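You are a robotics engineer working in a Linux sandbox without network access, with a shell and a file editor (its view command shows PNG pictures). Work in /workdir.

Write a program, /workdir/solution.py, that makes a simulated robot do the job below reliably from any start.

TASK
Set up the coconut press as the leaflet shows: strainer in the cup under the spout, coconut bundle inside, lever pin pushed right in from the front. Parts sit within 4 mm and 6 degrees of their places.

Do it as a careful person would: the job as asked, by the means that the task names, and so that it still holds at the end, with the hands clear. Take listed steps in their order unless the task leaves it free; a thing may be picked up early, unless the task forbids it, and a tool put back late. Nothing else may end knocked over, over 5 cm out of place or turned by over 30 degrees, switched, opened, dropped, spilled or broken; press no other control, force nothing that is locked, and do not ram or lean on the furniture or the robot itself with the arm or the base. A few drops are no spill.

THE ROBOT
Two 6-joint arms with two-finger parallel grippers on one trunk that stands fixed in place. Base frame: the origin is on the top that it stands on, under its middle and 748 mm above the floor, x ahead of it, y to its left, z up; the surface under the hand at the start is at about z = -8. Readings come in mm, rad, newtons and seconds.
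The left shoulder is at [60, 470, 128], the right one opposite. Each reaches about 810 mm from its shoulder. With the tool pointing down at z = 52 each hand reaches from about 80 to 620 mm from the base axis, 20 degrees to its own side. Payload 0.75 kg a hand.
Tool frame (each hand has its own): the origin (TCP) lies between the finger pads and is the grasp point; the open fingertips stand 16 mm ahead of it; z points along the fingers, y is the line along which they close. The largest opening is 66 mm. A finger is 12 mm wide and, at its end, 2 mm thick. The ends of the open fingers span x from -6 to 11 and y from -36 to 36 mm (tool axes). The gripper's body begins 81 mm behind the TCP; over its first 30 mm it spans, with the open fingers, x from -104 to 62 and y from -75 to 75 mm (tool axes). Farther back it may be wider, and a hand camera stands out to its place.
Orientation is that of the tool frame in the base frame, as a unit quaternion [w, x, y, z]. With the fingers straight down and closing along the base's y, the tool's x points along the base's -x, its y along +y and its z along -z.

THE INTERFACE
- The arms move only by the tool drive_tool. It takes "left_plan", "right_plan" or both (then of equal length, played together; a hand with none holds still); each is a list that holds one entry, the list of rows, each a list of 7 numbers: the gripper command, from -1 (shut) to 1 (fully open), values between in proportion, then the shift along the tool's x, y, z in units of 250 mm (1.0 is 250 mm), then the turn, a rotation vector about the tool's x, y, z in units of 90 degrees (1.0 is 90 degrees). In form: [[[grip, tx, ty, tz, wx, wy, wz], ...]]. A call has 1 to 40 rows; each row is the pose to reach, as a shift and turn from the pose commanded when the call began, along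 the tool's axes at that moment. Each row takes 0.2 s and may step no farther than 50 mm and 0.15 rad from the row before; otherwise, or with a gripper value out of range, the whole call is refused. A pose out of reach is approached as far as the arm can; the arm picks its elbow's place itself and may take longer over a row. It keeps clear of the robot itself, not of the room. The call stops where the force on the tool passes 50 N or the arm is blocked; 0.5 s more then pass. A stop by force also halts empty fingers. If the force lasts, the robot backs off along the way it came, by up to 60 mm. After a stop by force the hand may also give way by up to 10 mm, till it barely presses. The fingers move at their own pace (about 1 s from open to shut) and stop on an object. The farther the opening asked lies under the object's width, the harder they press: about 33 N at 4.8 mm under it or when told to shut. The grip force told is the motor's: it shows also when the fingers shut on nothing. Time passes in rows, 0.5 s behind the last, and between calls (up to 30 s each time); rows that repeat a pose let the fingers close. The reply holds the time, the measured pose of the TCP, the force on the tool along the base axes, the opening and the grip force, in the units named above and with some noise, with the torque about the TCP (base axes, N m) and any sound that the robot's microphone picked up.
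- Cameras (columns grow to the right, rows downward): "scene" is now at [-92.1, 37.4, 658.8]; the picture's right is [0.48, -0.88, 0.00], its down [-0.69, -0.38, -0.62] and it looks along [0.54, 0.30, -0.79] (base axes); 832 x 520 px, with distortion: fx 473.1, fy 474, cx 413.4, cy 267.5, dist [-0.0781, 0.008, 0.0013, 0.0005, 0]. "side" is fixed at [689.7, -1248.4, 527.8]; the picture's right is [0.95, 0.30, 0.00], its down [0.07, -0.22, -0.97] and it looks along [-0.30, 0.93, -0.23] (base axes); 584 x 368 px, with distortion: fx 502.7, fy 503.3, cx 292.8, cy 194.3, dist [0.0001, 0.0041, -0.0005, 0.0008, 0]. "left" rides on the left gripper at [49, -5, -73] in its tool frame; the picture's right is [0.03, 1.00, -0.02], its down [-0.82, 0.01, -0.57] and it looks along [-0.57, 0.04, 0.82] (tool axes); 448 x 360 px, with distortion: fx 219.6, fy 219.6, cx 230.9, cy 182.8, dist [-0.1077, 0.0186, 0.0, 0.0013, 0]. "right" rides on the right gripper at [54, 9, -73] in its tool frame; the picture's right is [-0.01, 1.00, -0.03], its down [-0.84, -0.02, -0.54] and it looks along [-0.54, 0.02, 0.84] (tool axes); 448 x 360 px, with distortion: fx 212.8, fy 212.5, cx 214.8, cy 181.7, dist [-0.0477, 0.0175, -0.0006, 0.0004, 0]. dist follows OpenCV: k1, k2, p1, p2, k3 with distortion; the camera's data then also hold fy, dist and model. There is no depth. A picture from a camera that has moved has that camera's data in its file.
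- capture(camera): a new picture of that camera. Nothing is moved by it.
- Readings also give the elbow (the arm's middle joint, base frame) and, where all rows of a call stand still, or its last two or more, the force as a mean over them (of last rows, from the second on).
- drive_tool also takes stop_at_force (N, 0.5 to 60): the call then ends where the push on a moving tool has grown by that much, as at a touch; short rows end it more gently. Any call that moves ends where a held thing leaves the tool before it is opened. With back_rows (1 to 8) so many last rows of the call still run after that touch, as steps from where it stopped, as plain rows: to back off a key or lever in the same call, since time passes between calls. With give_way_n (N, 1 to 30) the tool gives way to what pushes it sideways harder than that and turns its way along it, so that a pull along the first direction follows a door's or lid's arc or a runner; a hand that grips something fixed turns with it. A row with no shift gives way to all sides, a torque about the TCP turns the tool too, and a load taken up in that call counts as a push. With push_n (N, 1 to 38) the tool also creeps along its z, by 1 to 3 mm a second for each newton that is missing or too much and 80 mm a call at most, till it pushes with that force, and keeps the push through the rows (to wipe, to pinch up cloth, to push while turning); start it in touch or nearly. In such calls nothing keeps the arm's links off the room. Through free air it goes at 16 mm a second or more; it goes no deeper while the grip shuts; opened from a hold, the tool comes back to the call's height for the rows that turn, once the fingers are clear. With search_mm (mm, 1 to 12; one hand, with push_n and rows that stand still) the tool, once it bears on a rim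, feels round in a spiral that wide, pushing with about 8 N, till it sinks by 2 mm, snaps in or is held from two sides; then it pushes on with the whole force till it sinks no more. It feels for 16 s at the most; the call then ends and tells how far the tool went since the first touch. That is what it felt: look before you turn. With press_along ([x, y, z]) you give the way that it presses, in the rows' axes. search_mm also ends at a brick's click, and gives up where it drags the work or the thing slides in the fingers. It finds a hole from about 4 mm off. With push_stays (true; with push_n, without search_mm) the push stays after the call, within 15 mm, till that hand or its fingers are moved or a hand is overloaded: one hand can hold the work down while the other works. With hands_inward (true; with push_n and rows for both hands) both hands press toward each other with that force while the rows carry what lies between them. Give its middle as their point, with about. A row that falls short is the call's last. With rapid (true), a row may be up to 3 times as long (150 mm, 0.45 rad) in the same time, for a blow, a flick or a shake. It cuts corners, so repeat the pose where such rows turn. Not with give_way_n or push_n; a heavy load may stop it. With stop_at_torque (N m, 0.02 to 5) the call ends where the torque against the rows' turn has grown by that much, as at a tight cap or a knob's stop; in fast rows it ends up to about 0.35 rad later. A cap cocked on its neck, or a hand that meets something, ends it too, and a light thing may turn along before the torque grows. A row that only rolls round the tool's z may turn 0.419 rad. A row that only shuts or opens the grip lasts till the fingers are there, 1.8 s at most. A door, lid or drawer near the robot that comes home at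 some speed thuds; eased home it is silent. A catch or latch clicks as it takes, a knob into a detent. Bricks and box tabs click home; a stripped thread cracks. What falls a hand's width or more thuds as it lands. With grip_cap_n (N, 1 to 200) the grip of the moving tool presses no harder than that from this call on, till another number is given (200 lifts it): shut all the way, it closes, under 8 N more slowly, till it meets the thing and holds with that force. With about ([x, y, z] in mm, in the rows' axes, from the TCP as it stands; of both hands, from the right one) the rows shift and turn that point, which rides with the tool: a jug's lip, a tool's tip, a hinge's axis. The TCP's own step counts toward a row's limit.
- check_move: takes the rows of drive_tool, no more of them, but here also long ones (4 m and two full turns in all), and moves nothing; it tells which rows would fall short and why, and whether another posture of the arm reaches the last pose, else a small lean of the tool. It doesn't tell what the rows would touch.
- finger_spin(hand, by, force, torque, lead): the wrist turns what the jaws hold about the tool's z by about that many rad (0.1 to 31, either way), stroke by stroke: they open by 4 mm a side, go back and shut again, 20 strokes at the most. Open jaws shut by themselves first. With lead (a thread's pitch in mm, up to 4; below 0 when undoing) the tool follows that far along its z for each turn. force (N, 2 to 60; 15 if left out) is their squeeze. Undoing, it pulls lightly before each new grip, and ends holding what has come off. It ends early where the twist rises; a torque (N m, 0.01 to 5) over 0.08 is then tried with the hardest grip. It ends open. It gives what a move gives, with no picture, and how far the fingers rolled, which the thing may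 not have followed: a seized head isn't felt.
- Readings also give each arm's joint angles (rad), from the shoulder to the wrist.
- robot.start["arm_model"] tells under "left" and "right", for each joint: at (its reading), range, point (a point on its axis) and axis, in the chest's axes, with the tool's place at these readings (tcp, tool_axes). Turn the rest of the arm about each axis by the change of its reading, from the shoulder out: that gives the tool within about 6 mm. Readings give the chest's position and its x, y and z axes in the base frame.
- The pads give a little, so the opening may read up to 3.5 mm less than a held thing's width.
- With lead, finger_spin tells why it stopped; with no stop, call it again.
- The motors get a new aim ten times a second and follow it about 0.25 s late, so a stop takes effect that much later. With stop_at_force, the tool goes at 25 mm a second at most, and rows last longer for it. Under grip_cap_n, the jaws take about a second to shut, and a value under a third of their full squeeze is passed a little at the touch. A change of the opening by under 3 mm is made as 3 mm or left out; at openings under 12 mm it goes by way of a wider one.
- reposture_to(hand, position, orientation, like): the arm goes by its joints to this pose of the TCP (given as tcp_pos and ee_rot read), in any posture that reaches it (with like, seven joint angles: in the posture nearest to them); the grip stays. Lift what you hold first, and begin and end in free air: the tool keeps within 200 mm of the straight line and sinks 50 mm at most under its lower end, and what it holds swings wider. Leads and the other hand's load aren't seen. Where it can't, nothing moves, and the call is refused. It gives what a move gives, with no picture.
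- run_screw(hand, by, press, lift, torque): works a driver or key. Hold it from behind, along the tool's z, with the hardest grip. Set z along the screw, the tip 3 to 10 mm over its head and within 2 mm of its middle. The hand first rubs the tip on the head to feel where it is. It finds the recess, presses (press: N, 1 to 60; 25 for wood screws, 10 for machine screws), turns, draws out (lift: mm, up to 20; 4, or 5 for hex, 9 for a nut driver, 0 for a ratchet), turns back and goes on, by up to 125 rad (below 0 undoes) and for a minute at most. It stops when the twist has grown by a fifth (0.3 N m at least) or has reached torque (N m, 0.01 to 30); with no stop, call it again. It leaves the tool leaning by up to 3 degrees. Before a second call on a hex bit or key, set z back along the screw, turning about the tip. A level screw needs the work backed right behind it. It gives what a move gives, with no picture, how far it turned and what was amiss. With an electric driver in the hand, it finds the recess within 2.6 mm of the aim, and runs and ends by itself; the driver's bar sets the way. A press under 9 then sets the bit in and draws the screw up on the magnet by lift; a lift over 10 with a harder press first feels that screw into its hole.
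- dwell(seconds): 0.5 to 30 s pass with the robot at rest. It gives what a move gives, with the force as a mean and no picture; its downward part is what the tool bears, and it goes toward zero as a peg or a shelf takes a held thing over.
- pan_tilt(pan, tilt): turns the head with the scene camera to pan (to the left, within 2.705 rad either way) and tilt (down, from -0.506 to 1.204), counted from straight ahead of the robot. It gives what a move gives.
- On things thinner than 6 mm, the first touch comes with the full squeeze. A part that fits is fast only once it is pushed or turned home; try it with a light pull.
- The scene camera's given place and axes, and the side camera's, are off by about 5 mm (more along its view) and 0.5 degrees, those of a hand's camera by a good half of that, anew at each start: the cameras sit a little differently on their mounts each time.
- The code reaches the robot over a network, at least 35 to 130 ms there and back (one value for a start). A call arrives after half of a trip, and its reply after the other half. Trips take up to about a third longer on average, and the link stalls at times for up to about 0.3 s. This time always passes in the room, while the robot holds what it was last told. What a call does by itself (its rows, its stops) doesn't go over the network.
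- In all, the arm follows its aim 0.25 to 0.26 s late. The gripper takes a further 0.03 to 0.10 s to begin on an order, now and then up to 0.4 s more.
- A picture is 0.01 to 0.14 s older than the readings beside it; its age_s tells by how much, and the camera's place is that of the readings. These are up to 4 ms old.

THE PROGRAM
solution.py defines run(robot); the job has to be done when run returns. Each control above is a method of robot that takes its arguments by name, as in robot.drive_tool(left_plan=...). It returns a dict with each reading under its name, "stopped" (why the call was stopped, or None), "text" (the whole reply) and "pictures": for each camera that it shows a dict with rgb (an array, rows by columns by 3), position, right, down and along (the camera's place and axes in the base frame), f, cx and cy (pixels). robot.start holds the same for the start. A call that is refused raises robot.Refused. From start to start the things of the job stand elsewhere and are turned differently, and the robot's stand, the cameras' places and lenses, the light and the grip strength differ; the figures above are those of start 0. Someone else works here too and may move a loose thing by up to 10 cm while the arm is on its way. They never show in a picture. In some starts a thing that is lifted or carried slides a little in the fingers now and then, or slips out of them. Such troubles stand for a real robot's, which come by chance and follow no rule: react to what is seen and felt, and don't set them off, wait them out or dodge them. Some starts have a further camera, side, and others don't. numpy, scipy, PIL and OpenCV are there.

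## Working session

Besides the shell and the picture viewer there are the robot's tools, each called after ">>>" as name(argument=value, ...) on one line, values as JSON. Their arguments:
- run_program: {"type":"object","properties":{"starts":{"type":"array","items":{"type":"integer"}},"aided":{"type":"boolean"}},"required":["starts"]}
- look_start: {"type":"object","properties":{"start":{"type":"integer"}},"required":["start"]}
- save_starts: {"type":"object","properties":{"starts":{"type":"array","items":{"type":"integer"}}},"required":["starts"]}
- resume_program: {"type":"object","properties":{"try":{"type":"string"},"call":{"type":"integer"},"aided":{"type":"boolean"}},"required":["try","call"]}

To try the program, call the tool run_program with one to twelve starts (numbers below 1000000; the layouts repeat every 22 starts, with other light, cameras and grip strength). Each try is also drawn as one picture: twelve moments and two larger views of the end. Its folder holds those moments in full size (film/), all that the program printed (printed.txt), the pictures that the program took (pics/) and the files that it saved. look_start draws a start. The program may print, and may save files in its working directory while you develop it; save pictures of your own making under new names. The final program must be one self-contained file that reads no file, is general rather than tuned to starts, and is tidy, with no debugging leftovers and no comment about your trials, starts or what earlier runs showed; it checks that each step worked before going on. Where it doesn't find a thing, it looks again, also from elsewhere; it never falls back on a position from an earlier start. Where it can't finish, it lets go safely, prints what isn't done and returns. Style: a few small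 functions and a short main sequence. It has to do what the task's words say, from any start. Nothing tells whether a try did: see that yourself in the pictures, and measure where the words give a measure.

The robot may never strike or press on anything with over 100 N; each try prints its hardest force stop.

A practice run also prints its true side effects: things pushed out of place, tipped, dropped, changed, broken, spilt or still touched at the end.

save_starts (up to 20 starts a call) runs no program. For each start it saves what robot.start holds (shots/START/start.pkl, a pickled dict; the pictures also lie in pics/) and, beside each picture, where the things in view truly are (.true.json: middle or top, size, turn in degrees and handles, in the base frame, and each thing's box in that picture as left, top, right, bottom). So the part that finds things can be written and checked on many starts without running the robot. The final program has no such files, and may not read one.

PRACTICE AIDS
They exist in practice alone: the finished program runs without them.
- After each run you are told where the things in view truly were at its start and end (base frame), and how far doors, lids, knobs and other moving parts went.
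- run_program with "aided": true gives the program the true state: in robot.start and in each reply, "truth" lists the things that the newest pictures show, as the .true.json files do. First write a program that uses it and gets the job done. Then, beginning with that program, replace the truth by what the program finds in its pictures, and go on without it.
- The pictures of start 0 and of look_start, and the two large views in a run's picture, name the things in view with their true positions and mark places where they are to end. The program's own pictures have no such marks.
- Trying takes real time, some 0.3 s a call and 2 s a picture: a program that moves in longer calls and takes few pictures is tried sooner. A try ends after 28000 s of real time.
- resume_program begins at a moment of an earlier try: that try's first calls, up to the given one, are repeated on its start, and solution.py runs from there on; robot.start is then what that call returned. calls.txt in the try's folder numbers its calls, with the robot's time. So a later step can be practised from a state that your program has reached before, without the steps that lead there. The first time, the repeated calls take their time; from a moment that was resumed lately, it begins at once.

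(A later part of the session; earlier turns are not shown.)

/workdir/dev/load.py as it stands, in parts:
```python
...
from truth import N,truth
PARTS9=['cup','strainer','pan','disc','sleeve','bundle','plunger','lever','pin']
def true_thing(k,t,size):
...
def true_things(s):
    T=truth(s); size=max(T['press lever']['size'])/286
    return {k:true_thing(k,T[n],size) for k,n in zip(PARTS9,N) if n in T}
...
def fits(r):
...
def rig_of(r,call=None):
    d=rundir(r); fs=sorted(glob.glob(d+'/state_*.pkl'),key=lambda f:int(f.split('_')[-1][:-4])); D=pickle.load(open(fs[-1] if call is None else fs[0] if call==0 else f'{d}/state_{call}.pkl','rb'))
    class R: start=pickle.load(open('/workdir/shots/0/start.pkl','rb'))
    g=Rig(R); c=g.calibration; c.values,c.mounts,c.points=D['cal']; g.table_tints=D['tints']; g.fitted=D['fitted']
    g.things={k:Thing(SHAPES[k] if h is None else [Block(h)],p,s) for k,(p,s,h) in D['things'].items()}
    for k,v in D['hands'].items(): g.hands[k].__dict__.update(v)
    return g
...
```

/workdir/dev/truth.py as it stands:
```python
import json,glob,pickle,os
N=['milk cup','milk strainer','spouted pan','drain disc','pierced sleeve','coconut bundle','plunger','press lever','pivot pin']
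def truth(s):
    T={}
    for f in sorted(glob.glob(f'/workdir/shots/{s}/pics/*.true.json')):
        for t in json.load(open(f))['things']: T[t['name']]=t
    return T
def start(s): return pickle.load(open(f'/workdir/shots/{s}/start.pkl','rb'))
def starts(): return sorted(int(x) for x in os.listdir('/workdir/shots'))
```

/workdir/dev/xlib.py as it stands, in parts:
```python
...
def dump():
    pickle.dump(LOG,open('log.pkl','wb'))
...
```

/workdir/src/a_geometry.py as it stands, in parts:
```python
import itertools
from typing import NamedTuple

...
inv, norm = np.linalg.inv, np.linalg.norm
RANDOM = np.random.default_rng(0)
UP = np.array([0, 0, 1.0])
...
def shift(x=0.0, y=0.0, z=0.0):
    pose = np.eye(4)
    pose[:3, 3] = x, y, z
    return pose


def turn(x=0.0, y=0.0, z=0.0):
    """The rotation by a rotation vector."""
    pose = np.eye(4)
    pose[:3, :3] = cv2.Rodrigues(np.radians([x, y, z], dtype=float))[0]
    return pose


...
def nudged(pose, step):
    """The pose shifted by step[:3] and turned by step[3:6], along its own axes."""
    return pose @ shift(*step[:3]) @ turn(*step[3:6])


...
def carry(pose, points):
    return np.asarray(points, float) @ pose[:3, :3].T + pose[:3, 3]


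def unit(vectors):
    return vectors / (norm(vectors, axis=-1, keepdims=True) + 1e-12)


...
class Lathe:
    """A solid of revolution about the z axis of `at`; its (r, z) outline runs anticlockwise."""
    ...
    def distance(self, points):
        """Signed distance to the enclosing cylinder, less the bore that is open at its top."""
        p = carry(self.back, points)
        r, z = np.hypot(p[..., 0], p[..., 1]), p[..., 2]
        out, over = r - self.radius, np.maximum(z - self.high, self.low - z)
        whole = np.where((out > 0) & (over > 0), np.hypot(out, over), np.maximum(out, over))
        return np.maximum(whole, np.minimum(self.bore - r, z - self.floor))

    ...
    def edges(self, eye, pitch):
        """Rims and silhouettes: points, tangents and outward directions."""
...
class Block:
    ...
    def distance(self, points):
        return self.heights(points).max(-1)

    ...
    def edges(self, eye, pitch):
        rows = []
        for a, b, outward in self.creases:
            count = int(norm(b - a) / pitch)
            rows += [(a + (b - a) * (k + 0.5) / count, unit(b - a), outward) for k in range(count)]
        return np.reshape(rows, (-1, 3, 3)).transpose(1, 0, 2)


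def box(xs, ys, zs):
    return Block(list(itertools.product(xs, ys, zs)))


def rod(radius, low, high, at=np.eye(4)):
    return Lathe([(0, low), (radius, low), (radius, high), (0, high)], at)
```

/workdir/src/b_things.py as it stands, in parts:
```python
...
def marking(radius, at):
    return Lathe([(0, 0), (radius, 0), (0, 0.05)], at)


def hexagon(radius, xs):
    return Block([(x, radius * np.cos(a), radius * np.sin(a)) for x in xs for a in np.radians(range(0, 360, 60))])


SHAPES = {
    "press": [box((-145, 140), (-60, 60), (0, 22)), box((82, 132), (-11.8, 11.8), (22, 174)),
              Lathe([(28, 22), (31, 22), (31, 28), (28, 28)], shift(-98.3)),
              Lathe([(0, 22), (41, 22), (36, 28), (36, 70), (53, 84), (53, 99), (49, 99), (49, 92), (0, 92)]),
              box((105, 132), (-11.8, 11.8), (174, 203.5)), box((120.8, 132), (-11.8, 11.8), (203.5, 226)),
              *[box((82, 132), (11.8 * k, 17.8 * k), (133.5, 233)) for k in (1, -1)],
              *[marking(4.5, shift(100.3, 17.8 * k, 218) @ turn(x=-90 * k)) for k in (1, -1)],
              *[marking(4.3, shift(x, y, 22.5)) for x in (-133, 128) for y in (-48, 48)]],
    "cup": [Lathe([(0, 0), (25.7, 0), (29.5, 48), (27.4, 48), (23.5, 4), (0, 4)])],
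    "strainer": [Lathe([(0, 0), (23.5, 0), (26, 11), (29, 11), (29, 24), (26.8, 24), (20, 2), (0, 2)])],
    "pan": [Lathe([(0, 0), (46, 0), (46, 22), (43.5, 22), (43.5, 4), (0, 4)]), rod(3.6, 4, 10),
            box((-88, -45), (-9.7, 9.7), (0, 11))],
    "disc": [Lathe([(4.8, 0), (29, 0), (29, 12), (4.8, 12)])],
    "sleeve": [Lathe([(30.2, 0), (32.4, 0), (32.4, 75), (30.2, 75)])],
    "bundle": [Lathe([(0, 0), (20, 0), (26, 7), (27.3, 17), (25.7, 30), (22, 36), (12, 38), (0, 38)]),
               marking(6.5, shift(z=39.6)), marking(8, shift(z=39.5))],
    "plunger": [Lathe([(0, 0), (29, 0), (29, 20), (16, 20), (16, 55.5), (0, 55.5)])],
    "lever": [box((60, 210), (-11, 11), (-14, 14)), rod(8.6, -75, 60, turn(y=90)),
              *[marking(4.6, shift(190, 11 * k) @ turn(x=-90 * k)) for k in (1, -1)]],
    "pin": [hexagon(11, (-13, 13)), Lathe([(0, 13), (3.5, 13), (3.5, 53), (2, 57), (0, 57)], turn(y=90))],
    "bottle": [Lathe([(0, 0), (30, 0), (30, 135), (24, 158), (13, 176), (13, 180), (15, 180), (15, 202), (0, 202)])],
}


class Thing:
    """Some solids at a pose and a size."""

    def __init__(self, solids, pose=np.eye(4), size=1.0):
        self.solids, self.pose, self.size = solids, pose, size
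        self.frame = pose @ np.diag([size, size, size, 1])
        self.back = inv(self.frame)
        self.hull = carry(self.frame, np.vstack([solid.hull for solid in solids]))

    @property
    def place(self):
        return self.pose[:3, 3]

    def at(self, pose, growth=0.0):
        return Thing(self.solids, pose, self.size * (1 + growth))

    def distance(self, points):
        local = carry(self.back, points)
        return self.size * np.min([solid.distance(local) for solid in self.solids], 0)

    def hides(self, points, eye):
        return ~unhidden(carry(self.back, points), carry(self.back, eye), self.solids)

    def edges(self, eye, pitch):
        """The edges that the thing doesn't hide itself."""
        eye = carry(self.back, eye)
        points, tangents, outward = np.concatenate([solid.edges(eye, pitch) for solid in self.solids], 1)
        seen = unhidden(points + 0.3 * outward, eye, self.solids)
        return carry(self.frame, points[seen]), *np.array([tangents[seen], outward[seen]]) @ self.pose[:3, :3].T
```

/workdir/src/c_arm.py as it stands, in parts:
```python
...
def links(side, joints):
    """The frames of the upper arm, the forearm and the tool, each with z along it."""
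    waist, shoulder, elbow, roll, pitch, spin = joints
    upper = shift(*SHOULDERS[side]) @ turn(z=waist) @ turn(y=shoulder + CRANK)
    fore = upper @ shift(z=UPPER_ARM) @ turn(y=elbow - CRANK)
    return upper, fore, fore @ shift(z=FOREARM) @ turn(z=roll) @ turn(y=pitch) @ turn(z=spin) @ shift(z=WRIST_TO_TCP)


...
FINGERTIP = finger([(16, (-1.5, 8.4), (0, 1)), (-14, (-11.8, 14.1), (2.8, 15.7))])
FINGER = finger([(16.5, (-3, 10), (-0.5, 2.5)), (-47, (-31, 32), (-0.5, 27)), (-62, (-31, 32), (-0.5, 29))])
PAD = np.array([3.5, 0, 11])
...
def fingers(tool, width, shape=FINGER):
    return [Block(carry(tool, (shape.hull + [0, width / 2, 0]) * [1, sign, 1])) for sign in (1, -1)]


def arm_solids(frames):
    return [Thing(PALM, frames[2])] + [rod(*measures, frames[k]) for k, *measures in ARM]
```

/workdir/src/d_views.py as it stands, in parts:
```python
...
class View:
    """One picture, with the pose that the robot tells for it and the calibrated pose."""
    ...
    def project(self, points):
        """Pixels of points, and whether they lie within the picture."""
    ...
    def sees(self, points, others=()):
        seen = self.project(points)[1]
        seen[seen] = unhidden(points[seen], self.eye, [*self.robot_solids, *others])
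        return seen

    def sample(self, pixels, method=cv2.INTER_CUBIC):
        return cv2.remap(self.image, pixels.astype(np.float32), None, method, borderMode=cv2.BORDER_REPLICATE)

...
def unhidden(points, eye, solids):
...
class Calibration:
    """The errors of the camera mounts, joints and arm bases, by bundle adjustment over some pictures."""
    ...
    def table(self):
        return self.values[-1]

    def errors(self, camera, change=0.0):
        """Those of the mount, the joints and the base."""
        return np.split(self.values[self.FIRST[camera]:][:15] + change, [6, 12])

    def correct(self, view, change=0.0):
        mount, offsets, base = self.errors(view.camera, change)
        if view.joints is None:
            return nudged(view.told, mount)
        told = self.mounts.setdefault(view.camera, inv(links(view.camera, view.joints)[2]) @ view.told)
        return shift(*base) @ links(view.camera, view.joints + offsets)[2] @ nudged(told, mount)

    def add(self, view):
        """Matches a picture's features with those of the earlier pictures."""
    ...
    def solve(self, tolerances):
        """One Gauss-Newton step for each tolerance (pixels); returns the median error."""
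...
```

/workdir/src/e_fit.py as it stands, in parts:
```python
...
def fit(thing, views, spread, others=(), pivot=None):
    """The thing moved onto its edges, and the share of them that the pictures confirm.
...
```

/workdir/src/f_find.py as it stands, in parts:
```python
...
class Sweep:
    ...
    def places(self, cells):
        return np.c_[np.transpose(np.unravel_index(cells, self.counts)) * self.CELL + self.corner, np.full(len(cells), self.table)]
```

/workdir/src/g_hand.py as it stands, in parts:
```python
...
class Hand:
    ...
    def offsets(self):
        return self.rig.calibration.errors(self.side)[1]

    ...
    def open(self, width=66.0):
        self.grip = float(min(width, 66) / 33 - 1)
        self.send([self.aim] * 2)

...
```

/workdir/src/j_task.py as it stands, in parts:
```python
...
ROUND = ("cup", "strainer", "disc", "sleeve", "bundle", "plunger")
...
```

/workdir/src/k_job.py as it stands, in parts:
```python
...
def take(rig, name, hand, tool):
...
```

View /tmp/a.png

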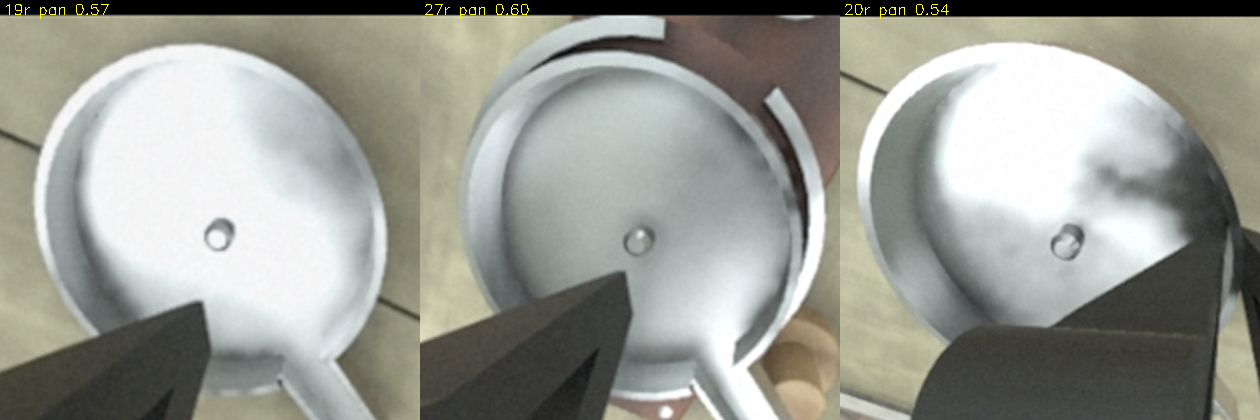

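```bash
cd /workdir
cat >> dev/load.py <<'E'
STARTS=(0,1,2,3,4,27,6,7,8,9,10,11,12)
def survey_of(s):
    L=pickle.load(open(glob.glob(f'/workdir/runs/00[67]_start{s}/log.pkl')[0],'rb')); cal=Calibration(); V=[]
    cal.values,cal.points=pickle.load(open('/workdir/dev/g3.pkl','rb'))[s]
    for cam,p,j,w,tag in L['views']:
        if tag: continue
        v=View(cam,p,j.get(cam)); V.append(v); v.pose=cal.correct(v)
        for k in j:
            fr=shift(*cal.errors(k)[2])@links(k,j[k]+cal.errors(k)[1]); v.robot_solids+=fingers(fr[2],w[k])+([] if k==cam else arm_solids(fr))
    return cal,V
E
cat > dev/dims.py <<'E'
from load import *
L=Lathe
def press(p):
    return [box((p['x0'],p['x1']),(-p['w'],p['w']),(0,22)),box((p['px0'],p['px1']),(-p['ci'],p['ci']),(22,174)),
      L([(p['ri'],22),(p['ro'],22),(p['ro'],p['rz']),(p['ri'],p['rz'])],shift(p['rx'])),
      L([(0,22),(p['f'],22),(p['st'],28),(p['st'],70),(p['po'],p['pz0']),(p['po'],p['pz']),(p['pi'],p['pz']),(p['pi'],92),(0,92)]),
      box((105,p['px1']),(-p['ci'],p['ci']),(174,204)),box((p['bw'],p['px1']),(-p['ci'],p['ci']),(204,p['bz'])),
      *[box((p['px0'],p['px1']),(p['ci']*k,p['co']*k),(p['cz0'],p['cz1'])) for k in(1,-1)],
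      *[marking(p['hr'],shift(p['hx'],p['co']*k,p['hz'])@turn(x=-90*k)) for k in(1,-1)],
      *[marking(p['sr'],shift(x,y,p['sz'])) for x in(p['sx0'],p['sx1']) for y in(-p['sy'],p['sy'])]]
M={'press':(press,dict(x0=-145,x1=140,w=60,px0=82,px1=132,ci=11.8,co=17.8,ri=28,ro=31,rz=28,rx=-98.3,f=41,st=36,po=53,pz0=84,pz=99,pi=49,bw=120.8,bz=226,cz0=133.5,cz1=233,hr=4.5,hx=100.3,hz=218,sr=4.3,sz=22.5,sx0=-133,sx1=128,sy=48)),
'cup':(lambda p:[L([(0,0),(p['r0'],0),(p['r1'],48),(p['ri'],48),(p['rf'],p['zf']),(0,p['zf'])])],dict(r0=25.7,r1=29.5,ri=27.4,rf=23.5,zf=4)),
'strainer':(lambda p:[L([(0,0),(p['r0'],0),(p['r1'],p['z']),(p['r'],p['z']),(p['r'],24),(p['ri'],24),(p['rf'],p['zf']),(0,p['zf'])])],dict(r0=23.5,r1=26,z=11.5,r=29,ri=26.8,rf=20,zf=2)),
'pan':(lambda p:[L([(0,0),(p['r'],0),(p['r'],22),(p['ri'],22),(p['rf'],p['zf']),(0,p['zf'])]),rod(p['pr'],4,p['pz']),box((p['x'],-45),(-p['wi'],p['wi']),(0,4)),*[box((p['x'],-45),(k*p['wi'],k*p['w']),(0,p['h'])) for k in(1,-1)]],dict(r=46,ri=43.5,rf=43.5,zf=4,pr=3.6,pz=10,x=-88,w=9.7,wi=7.5,h=11)),
'disc':(lambda p:[L([(p['ri'],0),(p['r'],0),(p['r'],p['h']),(p['ri'],p['h'])])],dict(ri=4.8,r=29,h=12)),
'sleeve':(lambda p:[L([(p['ri'],0),(p['r'],0),(p['r'],p['h']),(p['ri'],p['h'])])],dict(ri=30.2,r=32.4,h=75)),
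'plunger':(lambda p:[L([(0,0),(p['r'],0),(p['r'],p['z']),(p['k'],p['z']),(p['k'],p['h']),(0,p['h'])])],dict(r=29,z=20,k=16,h=55.5)),
'bundle':(lambda p:[L([(0,0),(p['a'],0),(p['b'],5),(p['c'],14),(p['d'],24),(p['e'],32),(p['f'],36.5),(14,38.5),(0,39)]),marking(p['ri'],shift(z=p['z']+.1)),marking(p['ro'],shift(z=p['z']))],dict(a=20,b=25,c=27.3,d=27,e=25,f=21,ri=6.5,ro=8,z=39.5)),
'lever':(lambda p:[box((p['x0'],210),(-p['w'],p['w']),(-p['h'],p['h'])),rod(p['r'],p['e'],p['x0'],turn(y=90)),*[marking(p['hr'],shift(p['hx'],p['w']*k)@turn(x=-90*k)) for k in(1,-1)]],dict(x0=60,w=11,h=14,r=8.6,e=-75,hr=4.6,hx=190)),
'pin':(lambda p:[hexagon(p['k'],(p['x'],13)),L([(0,13),(p['r'],13),(p['r'],p['e']-4),(2,p['e']),(0,p['e'])],turn(y=90))],dict(k=11,x=-13,r=3.5,e=57))}
OF=np.arange(-24,25)*.125
def rows(v,th,variants,others,win):
    eye=carry(th.back,v.eye); pitch=max(norm(th.hull.mean(0)-v.eye)/v.focal[0]*2.5,1.5)*1.0137
    E=lambda S:np.concatenate([s.edges(eye,pitch) for s in S],1)
    P,T,O=E(th.solids); ok=unhidden(P+.3*O,eye,th.solids); ok[ok]=v.sees(carry(th.frame,P[ok]),others)
    if ok.sum()<10: return None
    X=carry(th.frame,P[ok]); px=v.project(X)[0]; al=unit(v.project(X+.1*T[ok]@th.pose[:3,:3].T)[0]-px); ac=al[:,::-1]*[1,-1]
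    d=lambda Y:((v.project(Y)[0]-px)*ac).sum(1)
    Jp=np.stack([d(carry(th.at(nudged(th.pose,e*.01)).frame,P[ok]))*100 for e in np.eye(6)],1)
    Js=[]
    for S in variants:
        Q=E(S)[0]; Js.append(np.clip(d(carry(th.frame,Q[ok]))*1e3,-9,9) if len(Q)==len(P) and abs(Q-P).max()<.05 else d(carry(th.frame,Q[norm(P[ok][:,None]-Q,axis=2).argmin(1)]))*1e3)
    Js=np.stack(Js,1); line=px[:,None]+OF[:,None]*ac[:,None]; im=sum(v.sample(line+k*al[:,None]) for k in(-1.2,0,1.2))
    rise=norm(ndimage.gaussian_filter1d(im,2.5,1,order=1),axis=2)*8/3; pk=(rise==ndimage.maximum_filter1d(rise,9,1))*rise/(rise+4)*(rise>2)*(abs(OF)<=2)
    k=(pk*np.exp(-OF**2/2/win**2)).argmax(1); r=OF[k]; w=pk[np.arange(len(k)),k]/(1+(r/(.5*win))**2)*(abs(Js).max(1)<9)
    return Jp,Js,r,w
def groups(name):
    G=[]
    if not os.path.exists('/tmp/sv.pkl'):
        out={}
        for s in STARTS[:8]:
            cal,V=survey_of(s); T=true_things(s); st=glob.glob(f'/workdir/runs/01[16]_start{s}')
            if st: T['press']=Thing(SHAPES['press'],rig_of(st[0].split('/')[-1],0).things['press'].pose,T['cup'].size)
            out[s]={k:(fit(t,V,(5,5,2,0,0,2*(k not in ROUND)),[o for o in T.values() if o is not t])[0].pose,t.size) for k,t in T.items()}
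        pickle.dump(out,open('/tmp/sv.pkl','wb'))
    for s,T in pickle.load(open('/tmp/sv.pkl','rb')).items():
        if name in T: G.append([*T[name],SV[s],[Thing(SHAPES[k],*t) for k,t in T.items() if k!=name]])
    for r,F in FF.items():
        size=true_things(int(r.split('start')[1]))['cup'].size
        if name=='pan' and r[-1] in '67': continue
        for f in F.values():
            if f['names'][0]==name and f['sup']>.3 and not(name=='bundle' and min(f['views'][0].widths.values())<60):
                a=f['after']; G.append([a.pose,size,f['views'],f['others']] if len(f['names'])==1 else [a.solids[0].pose,size,f['views'],f['others']+a.solids[1:]])
    return G[:7]+G[7:][::max(1,len(G)//25)]
SV={s:survey_of(s)[1] for s in STARTS[:8]}; FF={r:fits(r) for r in ['011_start0','014_start0','015_start0']+['016_start%d'%k for k in(1,2,4,6,7)]}
for name in sys.argv[1:]:
    mk,p=M[name]; p={k:float(x) for k,x in p.items()}; p0=np.array(list(p.values())); G=groups(name)
    for it,win in enumerate((1.5,1.5,1.2,1,1,.8,.8)):
        S=mk(p); var=[mk({**p,k:p[k]+1e-3}) for k in p]; A=np.eye(len(p))*.3; b=.3*(p0-np.array(list(p.values()))); back=[]; rr=[]
        for g in G:
            R=[x for v in g[2] if (x:=rows(v,Thing(S,g[0],g[1]),var,g[3],win))]
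            if not R: continue
            Jp,Js,r,w=[np.concatenate(x) for x in zip(*R)]; H=inv(Jp.T*w@Jp+.3*np.eye(6)); B=Jp.T*w@Js; c=Jp.T*w@r; rr+=list(abs(r[w>0]))
            A+=Js.T*w@Js-B.T@H@B; b+=Js.T*w@r-B.T@H@c; back.append((g,H,B,c))
        dp=np.linalg.solve(A,b)*(it>0)
        for g,H,B,c in back: g[0]=nudged(g[0],H@(c-B@dp))
        p={k:p[k]+x for k,x in zip(p,dp)}
    print(name,len(G),'%.2f'%np.median(rr),' '.join('%s=%.2f%s'%(k,x,'?'*int(e>.4)) for (k,x),e in zip(p.items(),np.sqrt(np.diag(inv(A))))),flush=True)
E
cd dev; time python dims.py cup strainer pan disc sleeve plunger bundle lever pin press; python - <<'E'
from truth import *
import numpy as np
S=[s for s in starts() if s<22 or s==27]
for n in N: print(n,np.mean([np.array(truth(s)[n]['size'])/max(truth(s)['press lever']['size'])*286 for s in S if n in truth(s) and 'press lever' in truth(s)],0).round(1),end='; ')
print(truth(0)['milk cup'])
E
```

```text
cup 43 0.25 r0=26.24 r1=29.87 ri=27.49 rf=23.62 zf=3.72
strainer 43 0.12 r0=23.62 r1=26.01? z=12.17 r=29.85 ri=26.92 rf=20.06 zf=2.11
pan 27 0.25 r=46.15 ri=43.54 rf=43.50 zf=4.16 pr=4.02 pz=10.48 x=-88.20 w=9.74 wi=7.47 h=12.89
disc 34 0.25 ri=4.64 r=28.75 h=9.96
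sleeve 32 0.38 ri=30.33 r=32.66 h=74.24
plunger 26 0.25 r=28.62 z=18.89 k=15.79 h=54.04
bundle 18 0.50 a=21.39? b=26.01 c=27.08 d=26.17 e=24.69 f=21.13 ri=6.50? ro=8.00? z=39.50?
lever 14 0.25 x0=59.85 w=11.04 h=13.72 r=8.62 e=-74.73 hr=4.59? hx=190.00?
pin 14 0.38 k=11.00 x=-11.06 r=3.19 e=57.62
press 31 0.38 x0=-145.15 x1=139.82 w=59.60 px0=82.40 px1=132.34 ci=11.68 co=17.66 ri=28.11 ro=31.30 rz=28.88 rx=-98.43 f=41.00? st=35.69 po=53.16 pz0=84.99 pz=99.93 pi=48.86 bw=121.38 bz=226.43 cz0=134.41 cz1=233.47 hr=4.50? hx=100.30? hz=218.00? sr=4.30 sz=22.60 sx0=-132.58 sx1=127.58 sy=48.17
milk cup [59.  59.  48.2]; milk strainer [57.8 57.8 24. ]; spouted pan [134.4  92.3  22. ]; drain disc [58.3 58.3 12.1]; pierced sleeve [66.2 64.6 75.3]; coconut bundle [53.8 53.8 40.1]; plunger [58.3 58.3 55.4]; press lever [286.   22.   28.2]; pivot pin [22.  19.1 70.3]; {'name': 'milk cup', 'centre': [89.0, 266.0, 15.0], 'size': [55.0, 55.0, 45.0], 'yaw': 96.0, 'tilt': 0, 'foot_top_z': [-8.0, 37.0], 'box': [253, 224, 269, 242]}
real	8m20.302s
user	8m47.422s
sys	0m1.907s
```

```bash
cd /workdir && cp -r src /tmp/src_v1
python - <<'E'
p='src/b_things.py'; s=open(p).read()
a=s.index('SHAPES = {'); b=s.index('class Thing:')
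s=s[:a]+'''SHAPES = {
    "press": [box((-145, 140), (-59.7, 59.7), (0, 21.5)), box((82.3, 132.2), (-11.7, 11.7), (21.5, 174)),
              Lathe([(28.1, 22), (31.3, 22), (31.3, 28.2), (28.1, 28.2)], shift(-98.3)),
              Lathe([(0, 22), (41, 22), (35.7, 28), (35.7, 70), (53.1, 84.3), (53.1, 99.2), (48.9, 99.2), (48.9, 92), (0, 92)]),
              box((105, 132.2), (-11.7, 11.7), (174, 204)), box((121.2, 132.2), (-11.7, 11.7), (204, 226)),
              *[box((82.3, 132.2), (11.7 * k, 17.7 * k), (133.7, 232.8)) for k in (1, -1)],
              *[marking(4.5, shift(100.3, 17.8 * k, 218) @ turn(x=-90 * k)) for k in (1, -1)],
              *[marking(4.3, shift(x, y, 22.2)) for x in (-132.7, 127.7) for y in (-48, 48)]],
    "cup": [Lathe([(0, 0), (26.2, 0), (29.85, 48), (27.5, 48), (23.6, 3.7), (0, 3.7)])],
    "strainer": [Lathe([(0, 0), (23.6, 0), (26, 12), (29.85, 12), (29.85, 24), (26.9, 24), (20, 2), (0, 2)])],
    "pan": [Lathe([(0, 0), (46.15, 0), (46.15, 22), (43.5, 22), (43.5, 4), (0, 4)]), rod(4, 4, 10.5),
            box((-88, -45), (-8, 8), (0, 4)), *[box((-88, -45), (7.5 * k, 9.7 * k), (0, 13)) for k in (1, -1)]],
    "disc": [Lathe([(4.7, 0), (28.75, 1), (28.75, 11), (4.7, 11.5)])],
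    "sleeve": [Lathe([(30.3, 0), (32.7, 0.3), (32.7, 74.6), (30.3, 74.6)])],
    "bundle": [Lathe([(0, 0), (17, 0), (22.5, 1.5), (25, 3.8), (26.4, 7), (27.1, 14), (26.3, 24), (24.9, 31.5), (23.3, 34.3),
                      (21, 36.3), (14, 38.3), (0, 39)]), marking(6.5, shift(z=39.6)), marking(8, shift(z=39.5))],
    "plunger": [Lathe([(0, 0), (28.6, 0.7), (28.6, 19.6), (0, 19.6)]), rod(15.8, 19.6, 54.8)],
    "lever": [box((60, 210), (-11, 11), (-13.8, 13.8)), rod(8.6, -75, 60, turn(y=90)),
              *[marking(4.6, shift(190, 11 * k) @ turn(x=-90 * k)) for k in (1, -1)]],
    "pin": [hexagon(11, (-11.3, 13)), Lathe([(0, 13), (3.3, 13), (3.3, 54), (2, 58), (0, 58)], turn(y=90))],
    "bottle": [Lathe([(0, 0), (30, 0), (30, 135), (24, 158), (13, 176), (13, 180), (15, 180), (15, 202), (0, 202)])],
}
OVERHEAD = np.array([300.0, 200, 20000])


'''+s[b:]
s=s.replace('''    def at(self, pose, growth=0.0):''','''    @functools.cached_property
    def wires(self):
        """Close points along all of its edges."""
        eye = carry(self.back, OVERHEAD)
        return np.vstack([self.hull, *[carry(self.frame, solid.edges(eye, 5)[0]) for solid in self.solids]])

    def at(self, pose, growth=0.0):''')
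open(p,'w').write(s)
p='src/a_geometry.py'; s=open(p).read()
s=s.replace('import itertools\n','import functools\nimport itertools\n')
open(p,'w').write(s)
p='src/c_arm.py'; s=open(p).read()
s=s.replace('(-47, (-31, 32), (-0.5, 27)), (-62, (-31, 32), (-0.5, 29))','(-47, (-31, 32), (5, 28)), (-62, (-31, 32), (6, 30))')
open(p,'w').write(s)
E
cat > src/f_find.py <<'E'


# ---------------------------------------------------------------- finding things

# Log red/green, log blue/green and log green, less those of the table; the radius and height of that patch.
TINTS = {"press": (0.3, -0.05, -0.55, 30, 92), "cup": (-0.06, 0.15, -0.04, 24, 44), "strainer": (-0.53, -0.08, -0.2, 24, 22),
         "pan": (-0.08, 0.22, 0.1, 35, 15), "disc": (0.14, -0.5, 0.1, 22, 12), "sleeve": (-0.03, 0.07, -0.9, 24, 75),
         "bundle": (-0.04, 0.18, 0.36, 19, 32), "plunger": (0.15, -0.3, -0.35, 15, 20), "lever": (0.65, 0, -0.42, 5, 0),
         "pin": (0.15, -0.85, -0.23, 7, 0), "bottle": (0.3, 0.8, -0.9, 10, 191)}
CELL, LAYER, LAYERS = 2.0, 5.0, 56


def tint_of(rgb):
    return np.log(np.maximum(rgb, 0) + 8) @ np.array([[1, 0, 0], [-1, -1, 1], [0, 1, 0]], np.float32)


class Relief:
    """How high some things stand over the cells of an area of the table."""

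    def __init__(self, things, table, area):
        self.table, self.corner, self.counts = table, area[0], 5 * ((area[1] - area[0]) / CELL // 5).astype(int)
        self.cells = np.arange(self.counts.prod())
        self.places = np.c_[np.transpose(np.unravel_index(self.cells, self.counts)) * CELL + self.corner, table + 0 * self.cells]
        self.heights = np.zeros(len(self.cells), np.float32)
        for piece in (Thing([solid], thing.pose, thing.size) for thing in things for solid in thing.solids):
            low, high = piece.hull.min(0), piece.hull.max(0)
            under = np.flatnonzero(((self.places > low - 1) & (self.places < high + 1))[:, :2].all(1))
            for height in np.linspace(low[2], high[2], 16) - table:
                covered = under[piece.distance(self.places[under] + height * UP) < 0.7]
                self.heights[covered] = np.maximum(self.heights[covered], height)

    def steps(self, offsets):
        return np.round(offsets[..., :2] / CELL).astype(int) @ [self.counts[1], 1]

    def under(self, points):
        return self.heights.take(self.steps(points[:, :2] - self.corner), mode="clip")

    def rests(self, cells, points):
        """How high the origin of some points is, over each cell, when they are let down onto the relief."""
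        return np.max([self.heights.take(cells + self.steps(point), mode="clip") - np.float32(point[2]) for point in points], 0)


class Sweep:
    """Pictures laid onto level layers over the table: what lies in such a layer agrees between them."""

    def __init__(self, views, table_tints, relief):
        self.views, self.table_tints, self.relief, self.laid = views, table_tints, relief, set()
        self.edges = np.zeros((LAYERS, len(relief.cells), 3), np.complex64)
        self.tints = np.zeros(self.edges.shape, np.float32)

    def lay(self, layer):
        """The mean tint, and the mean edge direction (at twice its angle) times the powers of the rays' slant."""
        counts, edges, tints, seen_by = self.relief.counts, 0, 0, 0.01
        grid = self.relief.places.reshape(*counts, 3)[2::5, 2::5] + layer * LAYER * UP
        for view in self.views:
            rays = view.eye - grid
            maps = view.project(grid)[0], rays[..., :2] / np.maximum(rays[..., 2:], 1), view.sees(grid.reshape(-1, 3))
            pixels, slant, seen = (cv2.resize(np.float32(m).reshape(*grid.shape[:2], -1), counts[::-1]) for m in maps)
            laid, slant = view.sample(pixels, cv2.INTER_LINEAR), slant[..., 0] - 1j * slant[..., 1]
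            seen = (seen > 0.9) & (abs(slant) < 2.5)
            edge = ((cv2.Sobel(laid, -1, 0, 1) + 1j * cv2.Sobel(laid, -1, 1, 0)) ** 2) @ np.ones(3, np.float32)
            edge *= seen / (abs(edge) + 2500)
            edges, seen_by = edges + np.dstack([edge, edge * slant, edge * slant ** 2]), seen_by + seen[..., None]
            tints = tints + seen[..., None] * (tint_of(laid) - self.table_tints[view.camera])
        self.edges[layer], self.tints[layer] = (edges / (seen_by + 0.7)).reshape(-1, 3), (tints / seen_by).reshape(-1, 3)
        self.laid.add(layer)

    def read(self, field, cells, heights):
        layers = np.clip(np.round(heights / LAYER), 0, LAYERS - 1).astype(int)
        for layer in set(range(layers.min(), layers.max() + 1)) - self.laid:
            self.lay(layer)
        return field.reshape(-1, 3).take(cells + layers * field.shape[1], 0, mode="clip")

    def agreement(self, cells, heights, points, tangents):
        """How well some edges match, with their origin at these heights over the cells."""
        total, chosen = np.zeros(len(cells)), RANDOM.permutation(len(points))[:60]
        for point, (x, y, z) in zip(points[chosen], tangents[chosen]):
            powers = np.complex64([(x - 1j * y) ** 2, -2 * z * (x - 1j * y), z ** 2])
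            total -= (self.read(self.edges, cells + self.relief.steps(point), heights + point[2]) @ powers).real
        return total / max(len(chosen), 1)

    def likeness(self, name, height):
        """For each cell, how nearly the tint at this height is that of the thing."""
        *tint, radius, _ = TINTS[name]
        tints = self.read(self.tints, self.relief.cells, np.array(height)).reshape(*self.relief.counts, 3)
        return 0.3 / (1 + (((cv2.blur(tints, (radius, radius)).reshape(-1, 3) - tint) / [0.2, 0.45, 0.45]) ** 2).sum(1))

    def standing(self, name, size):
        """Guesses at where a thing stands upright on the bare table."""
        thing = Thing(SHAPES[name], size=size)
        thing = thing.at(shift(z=-thing.hull[:, 2].min()))
        points, tangents, _ = thing.edges(OVERHEAD, 4)
        level = abs(tangents[:, 2]) < 0.3
        rings = level & (abs((points * tangents).sum(1)) < 0.01) & (name not in ("lever", "pin"))
        cells = self.relief.cells[self.relief.heights < 5]
        likeness = self.likeness(name, carry(thing.frame, TINTS[name][-1] * UP)[2])[cells]
        roundness = self.agreement(cells, 0, points[rings], tangents[rings])
        best = np.argsort(-likeness - roundness)[:3000]
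        cells, likeness, scores, yaws = cells[best], likeness[best], roundness[best], np.zeros(len(best))
        points, tangents = points[level & ~rings], tangents[level & ~rings]
        if len(points) > 10:
            yaws = np.arange(0, 360, 250 / norm(points[:, :2], axis=1).max())
            turned = np.array([self.agreement(cells, 0, *carry(turn(z=yaw), [points, tangents])) for yaw in yaws])
            scores, yaws = (scores + turned.max(0)) / (1 + rings.any()), yaws[turned.argmax(0)]
        places = self.relief.places[cells]
        return [Guess(thing.at(shift(*places[k]) @ turn(z=yaws[k]) @ thing.pose), scores[k], likeness[k])
                for k in peaks(scores + likeness, places, 3)]

    def tumbled(self, name, size):
        """Guesses at where a thing has come to lie, any way up and on anything."""
        heights = np.arange(10, LAYER * LAYERS, 10)
        above = heights[:, None] - self.relief.heights
        likeness = np.max([self.likeness(name, height) for height in heights] * ((above > -10) & (above < 80)), 0)
        cells = self.relief.cells[np.add(*np.unravel_index(self.relief.cells, self.relief.counts)) % 2 == 0]
        cells = cells[np.argsort(-likeness[cells])[:400 if TINTS[name][3] < 10 else 4000]]
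        guesses = []
        for stance in stances(name):
            thing = Thing(SHAPES[name], stance @ shift(z=-0.6 * TINTS[name][-1]), size)
            rests = self.relief.rests(cells, thing.wires[::len(thing.wires) // 120 + 1])
            scores = self.agreement(cells, rests, *thing.edges(OVERHEAD, 5)[:2])
            for k in peaks(scores + likeness[cells], self.relief.places[cells], 2):
                place = self.relief.places[cells[k]] + rests[k] * UP
                guesses.append(Guess(thing.at(shift(*place) @ thing.pose), scores[k], likeness[cells[k]]))
        marks = np.array([carry(guess.thing.pose, 30 * np.eye(3)).ravel() for guess in guesses])
        return [guesses[k] for k in peaks(np.array([guess.merit for guess in guesses]), marks, 8)]


class Guess(NamedTuple):
    thing: Thing
    support: float
    likeness: float

    @property
    def merit(self):
        return self.support + self.likeness


def peaks(scores, places, count):
    """Which are the best scores that lie apart from each other."""
    for _ in range(count):
        yield scores.argmax()
        scores = np.where(norm(places - places[scores.argmax()], axis=1) < 25, -1, scores)


def stances(name):
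    """The ways that a fallen part may be turned."""
    if name in ("lever", "pin"):
        step, rolls = (3, (0, 90)) if name == "lever" else (8, (0,))
        pitches = {0, *[sign * step * k ** 1.25 for k in range(1, 8) for sign in (1, -1)]}
        return [turn(z=yaw) @ turn(y=pitch) @ turn(x=roll) for yaw in range(0, 360, step) for pitch in pitches for roll in rolls]
    tilts = range(0, 91 if name in ("disc", "sleeve") else 181, 10)
    leans = [turn(z=yaw) @ turn(y=tilt) @ turn(z=-yaw) for tilt in tilts
             for yaw in np.linspace(0, 360, 1 + int(36 * np.sin(np.radians(tilt))), endpoint=False)]
    return leans
E
grep -n "width" runs/016_start3/calls.txt | head -3; ls runs/016_start4/pics | tail -4
```

```text
162_left.json
162_left.png
172_left.json
172_left.png
```

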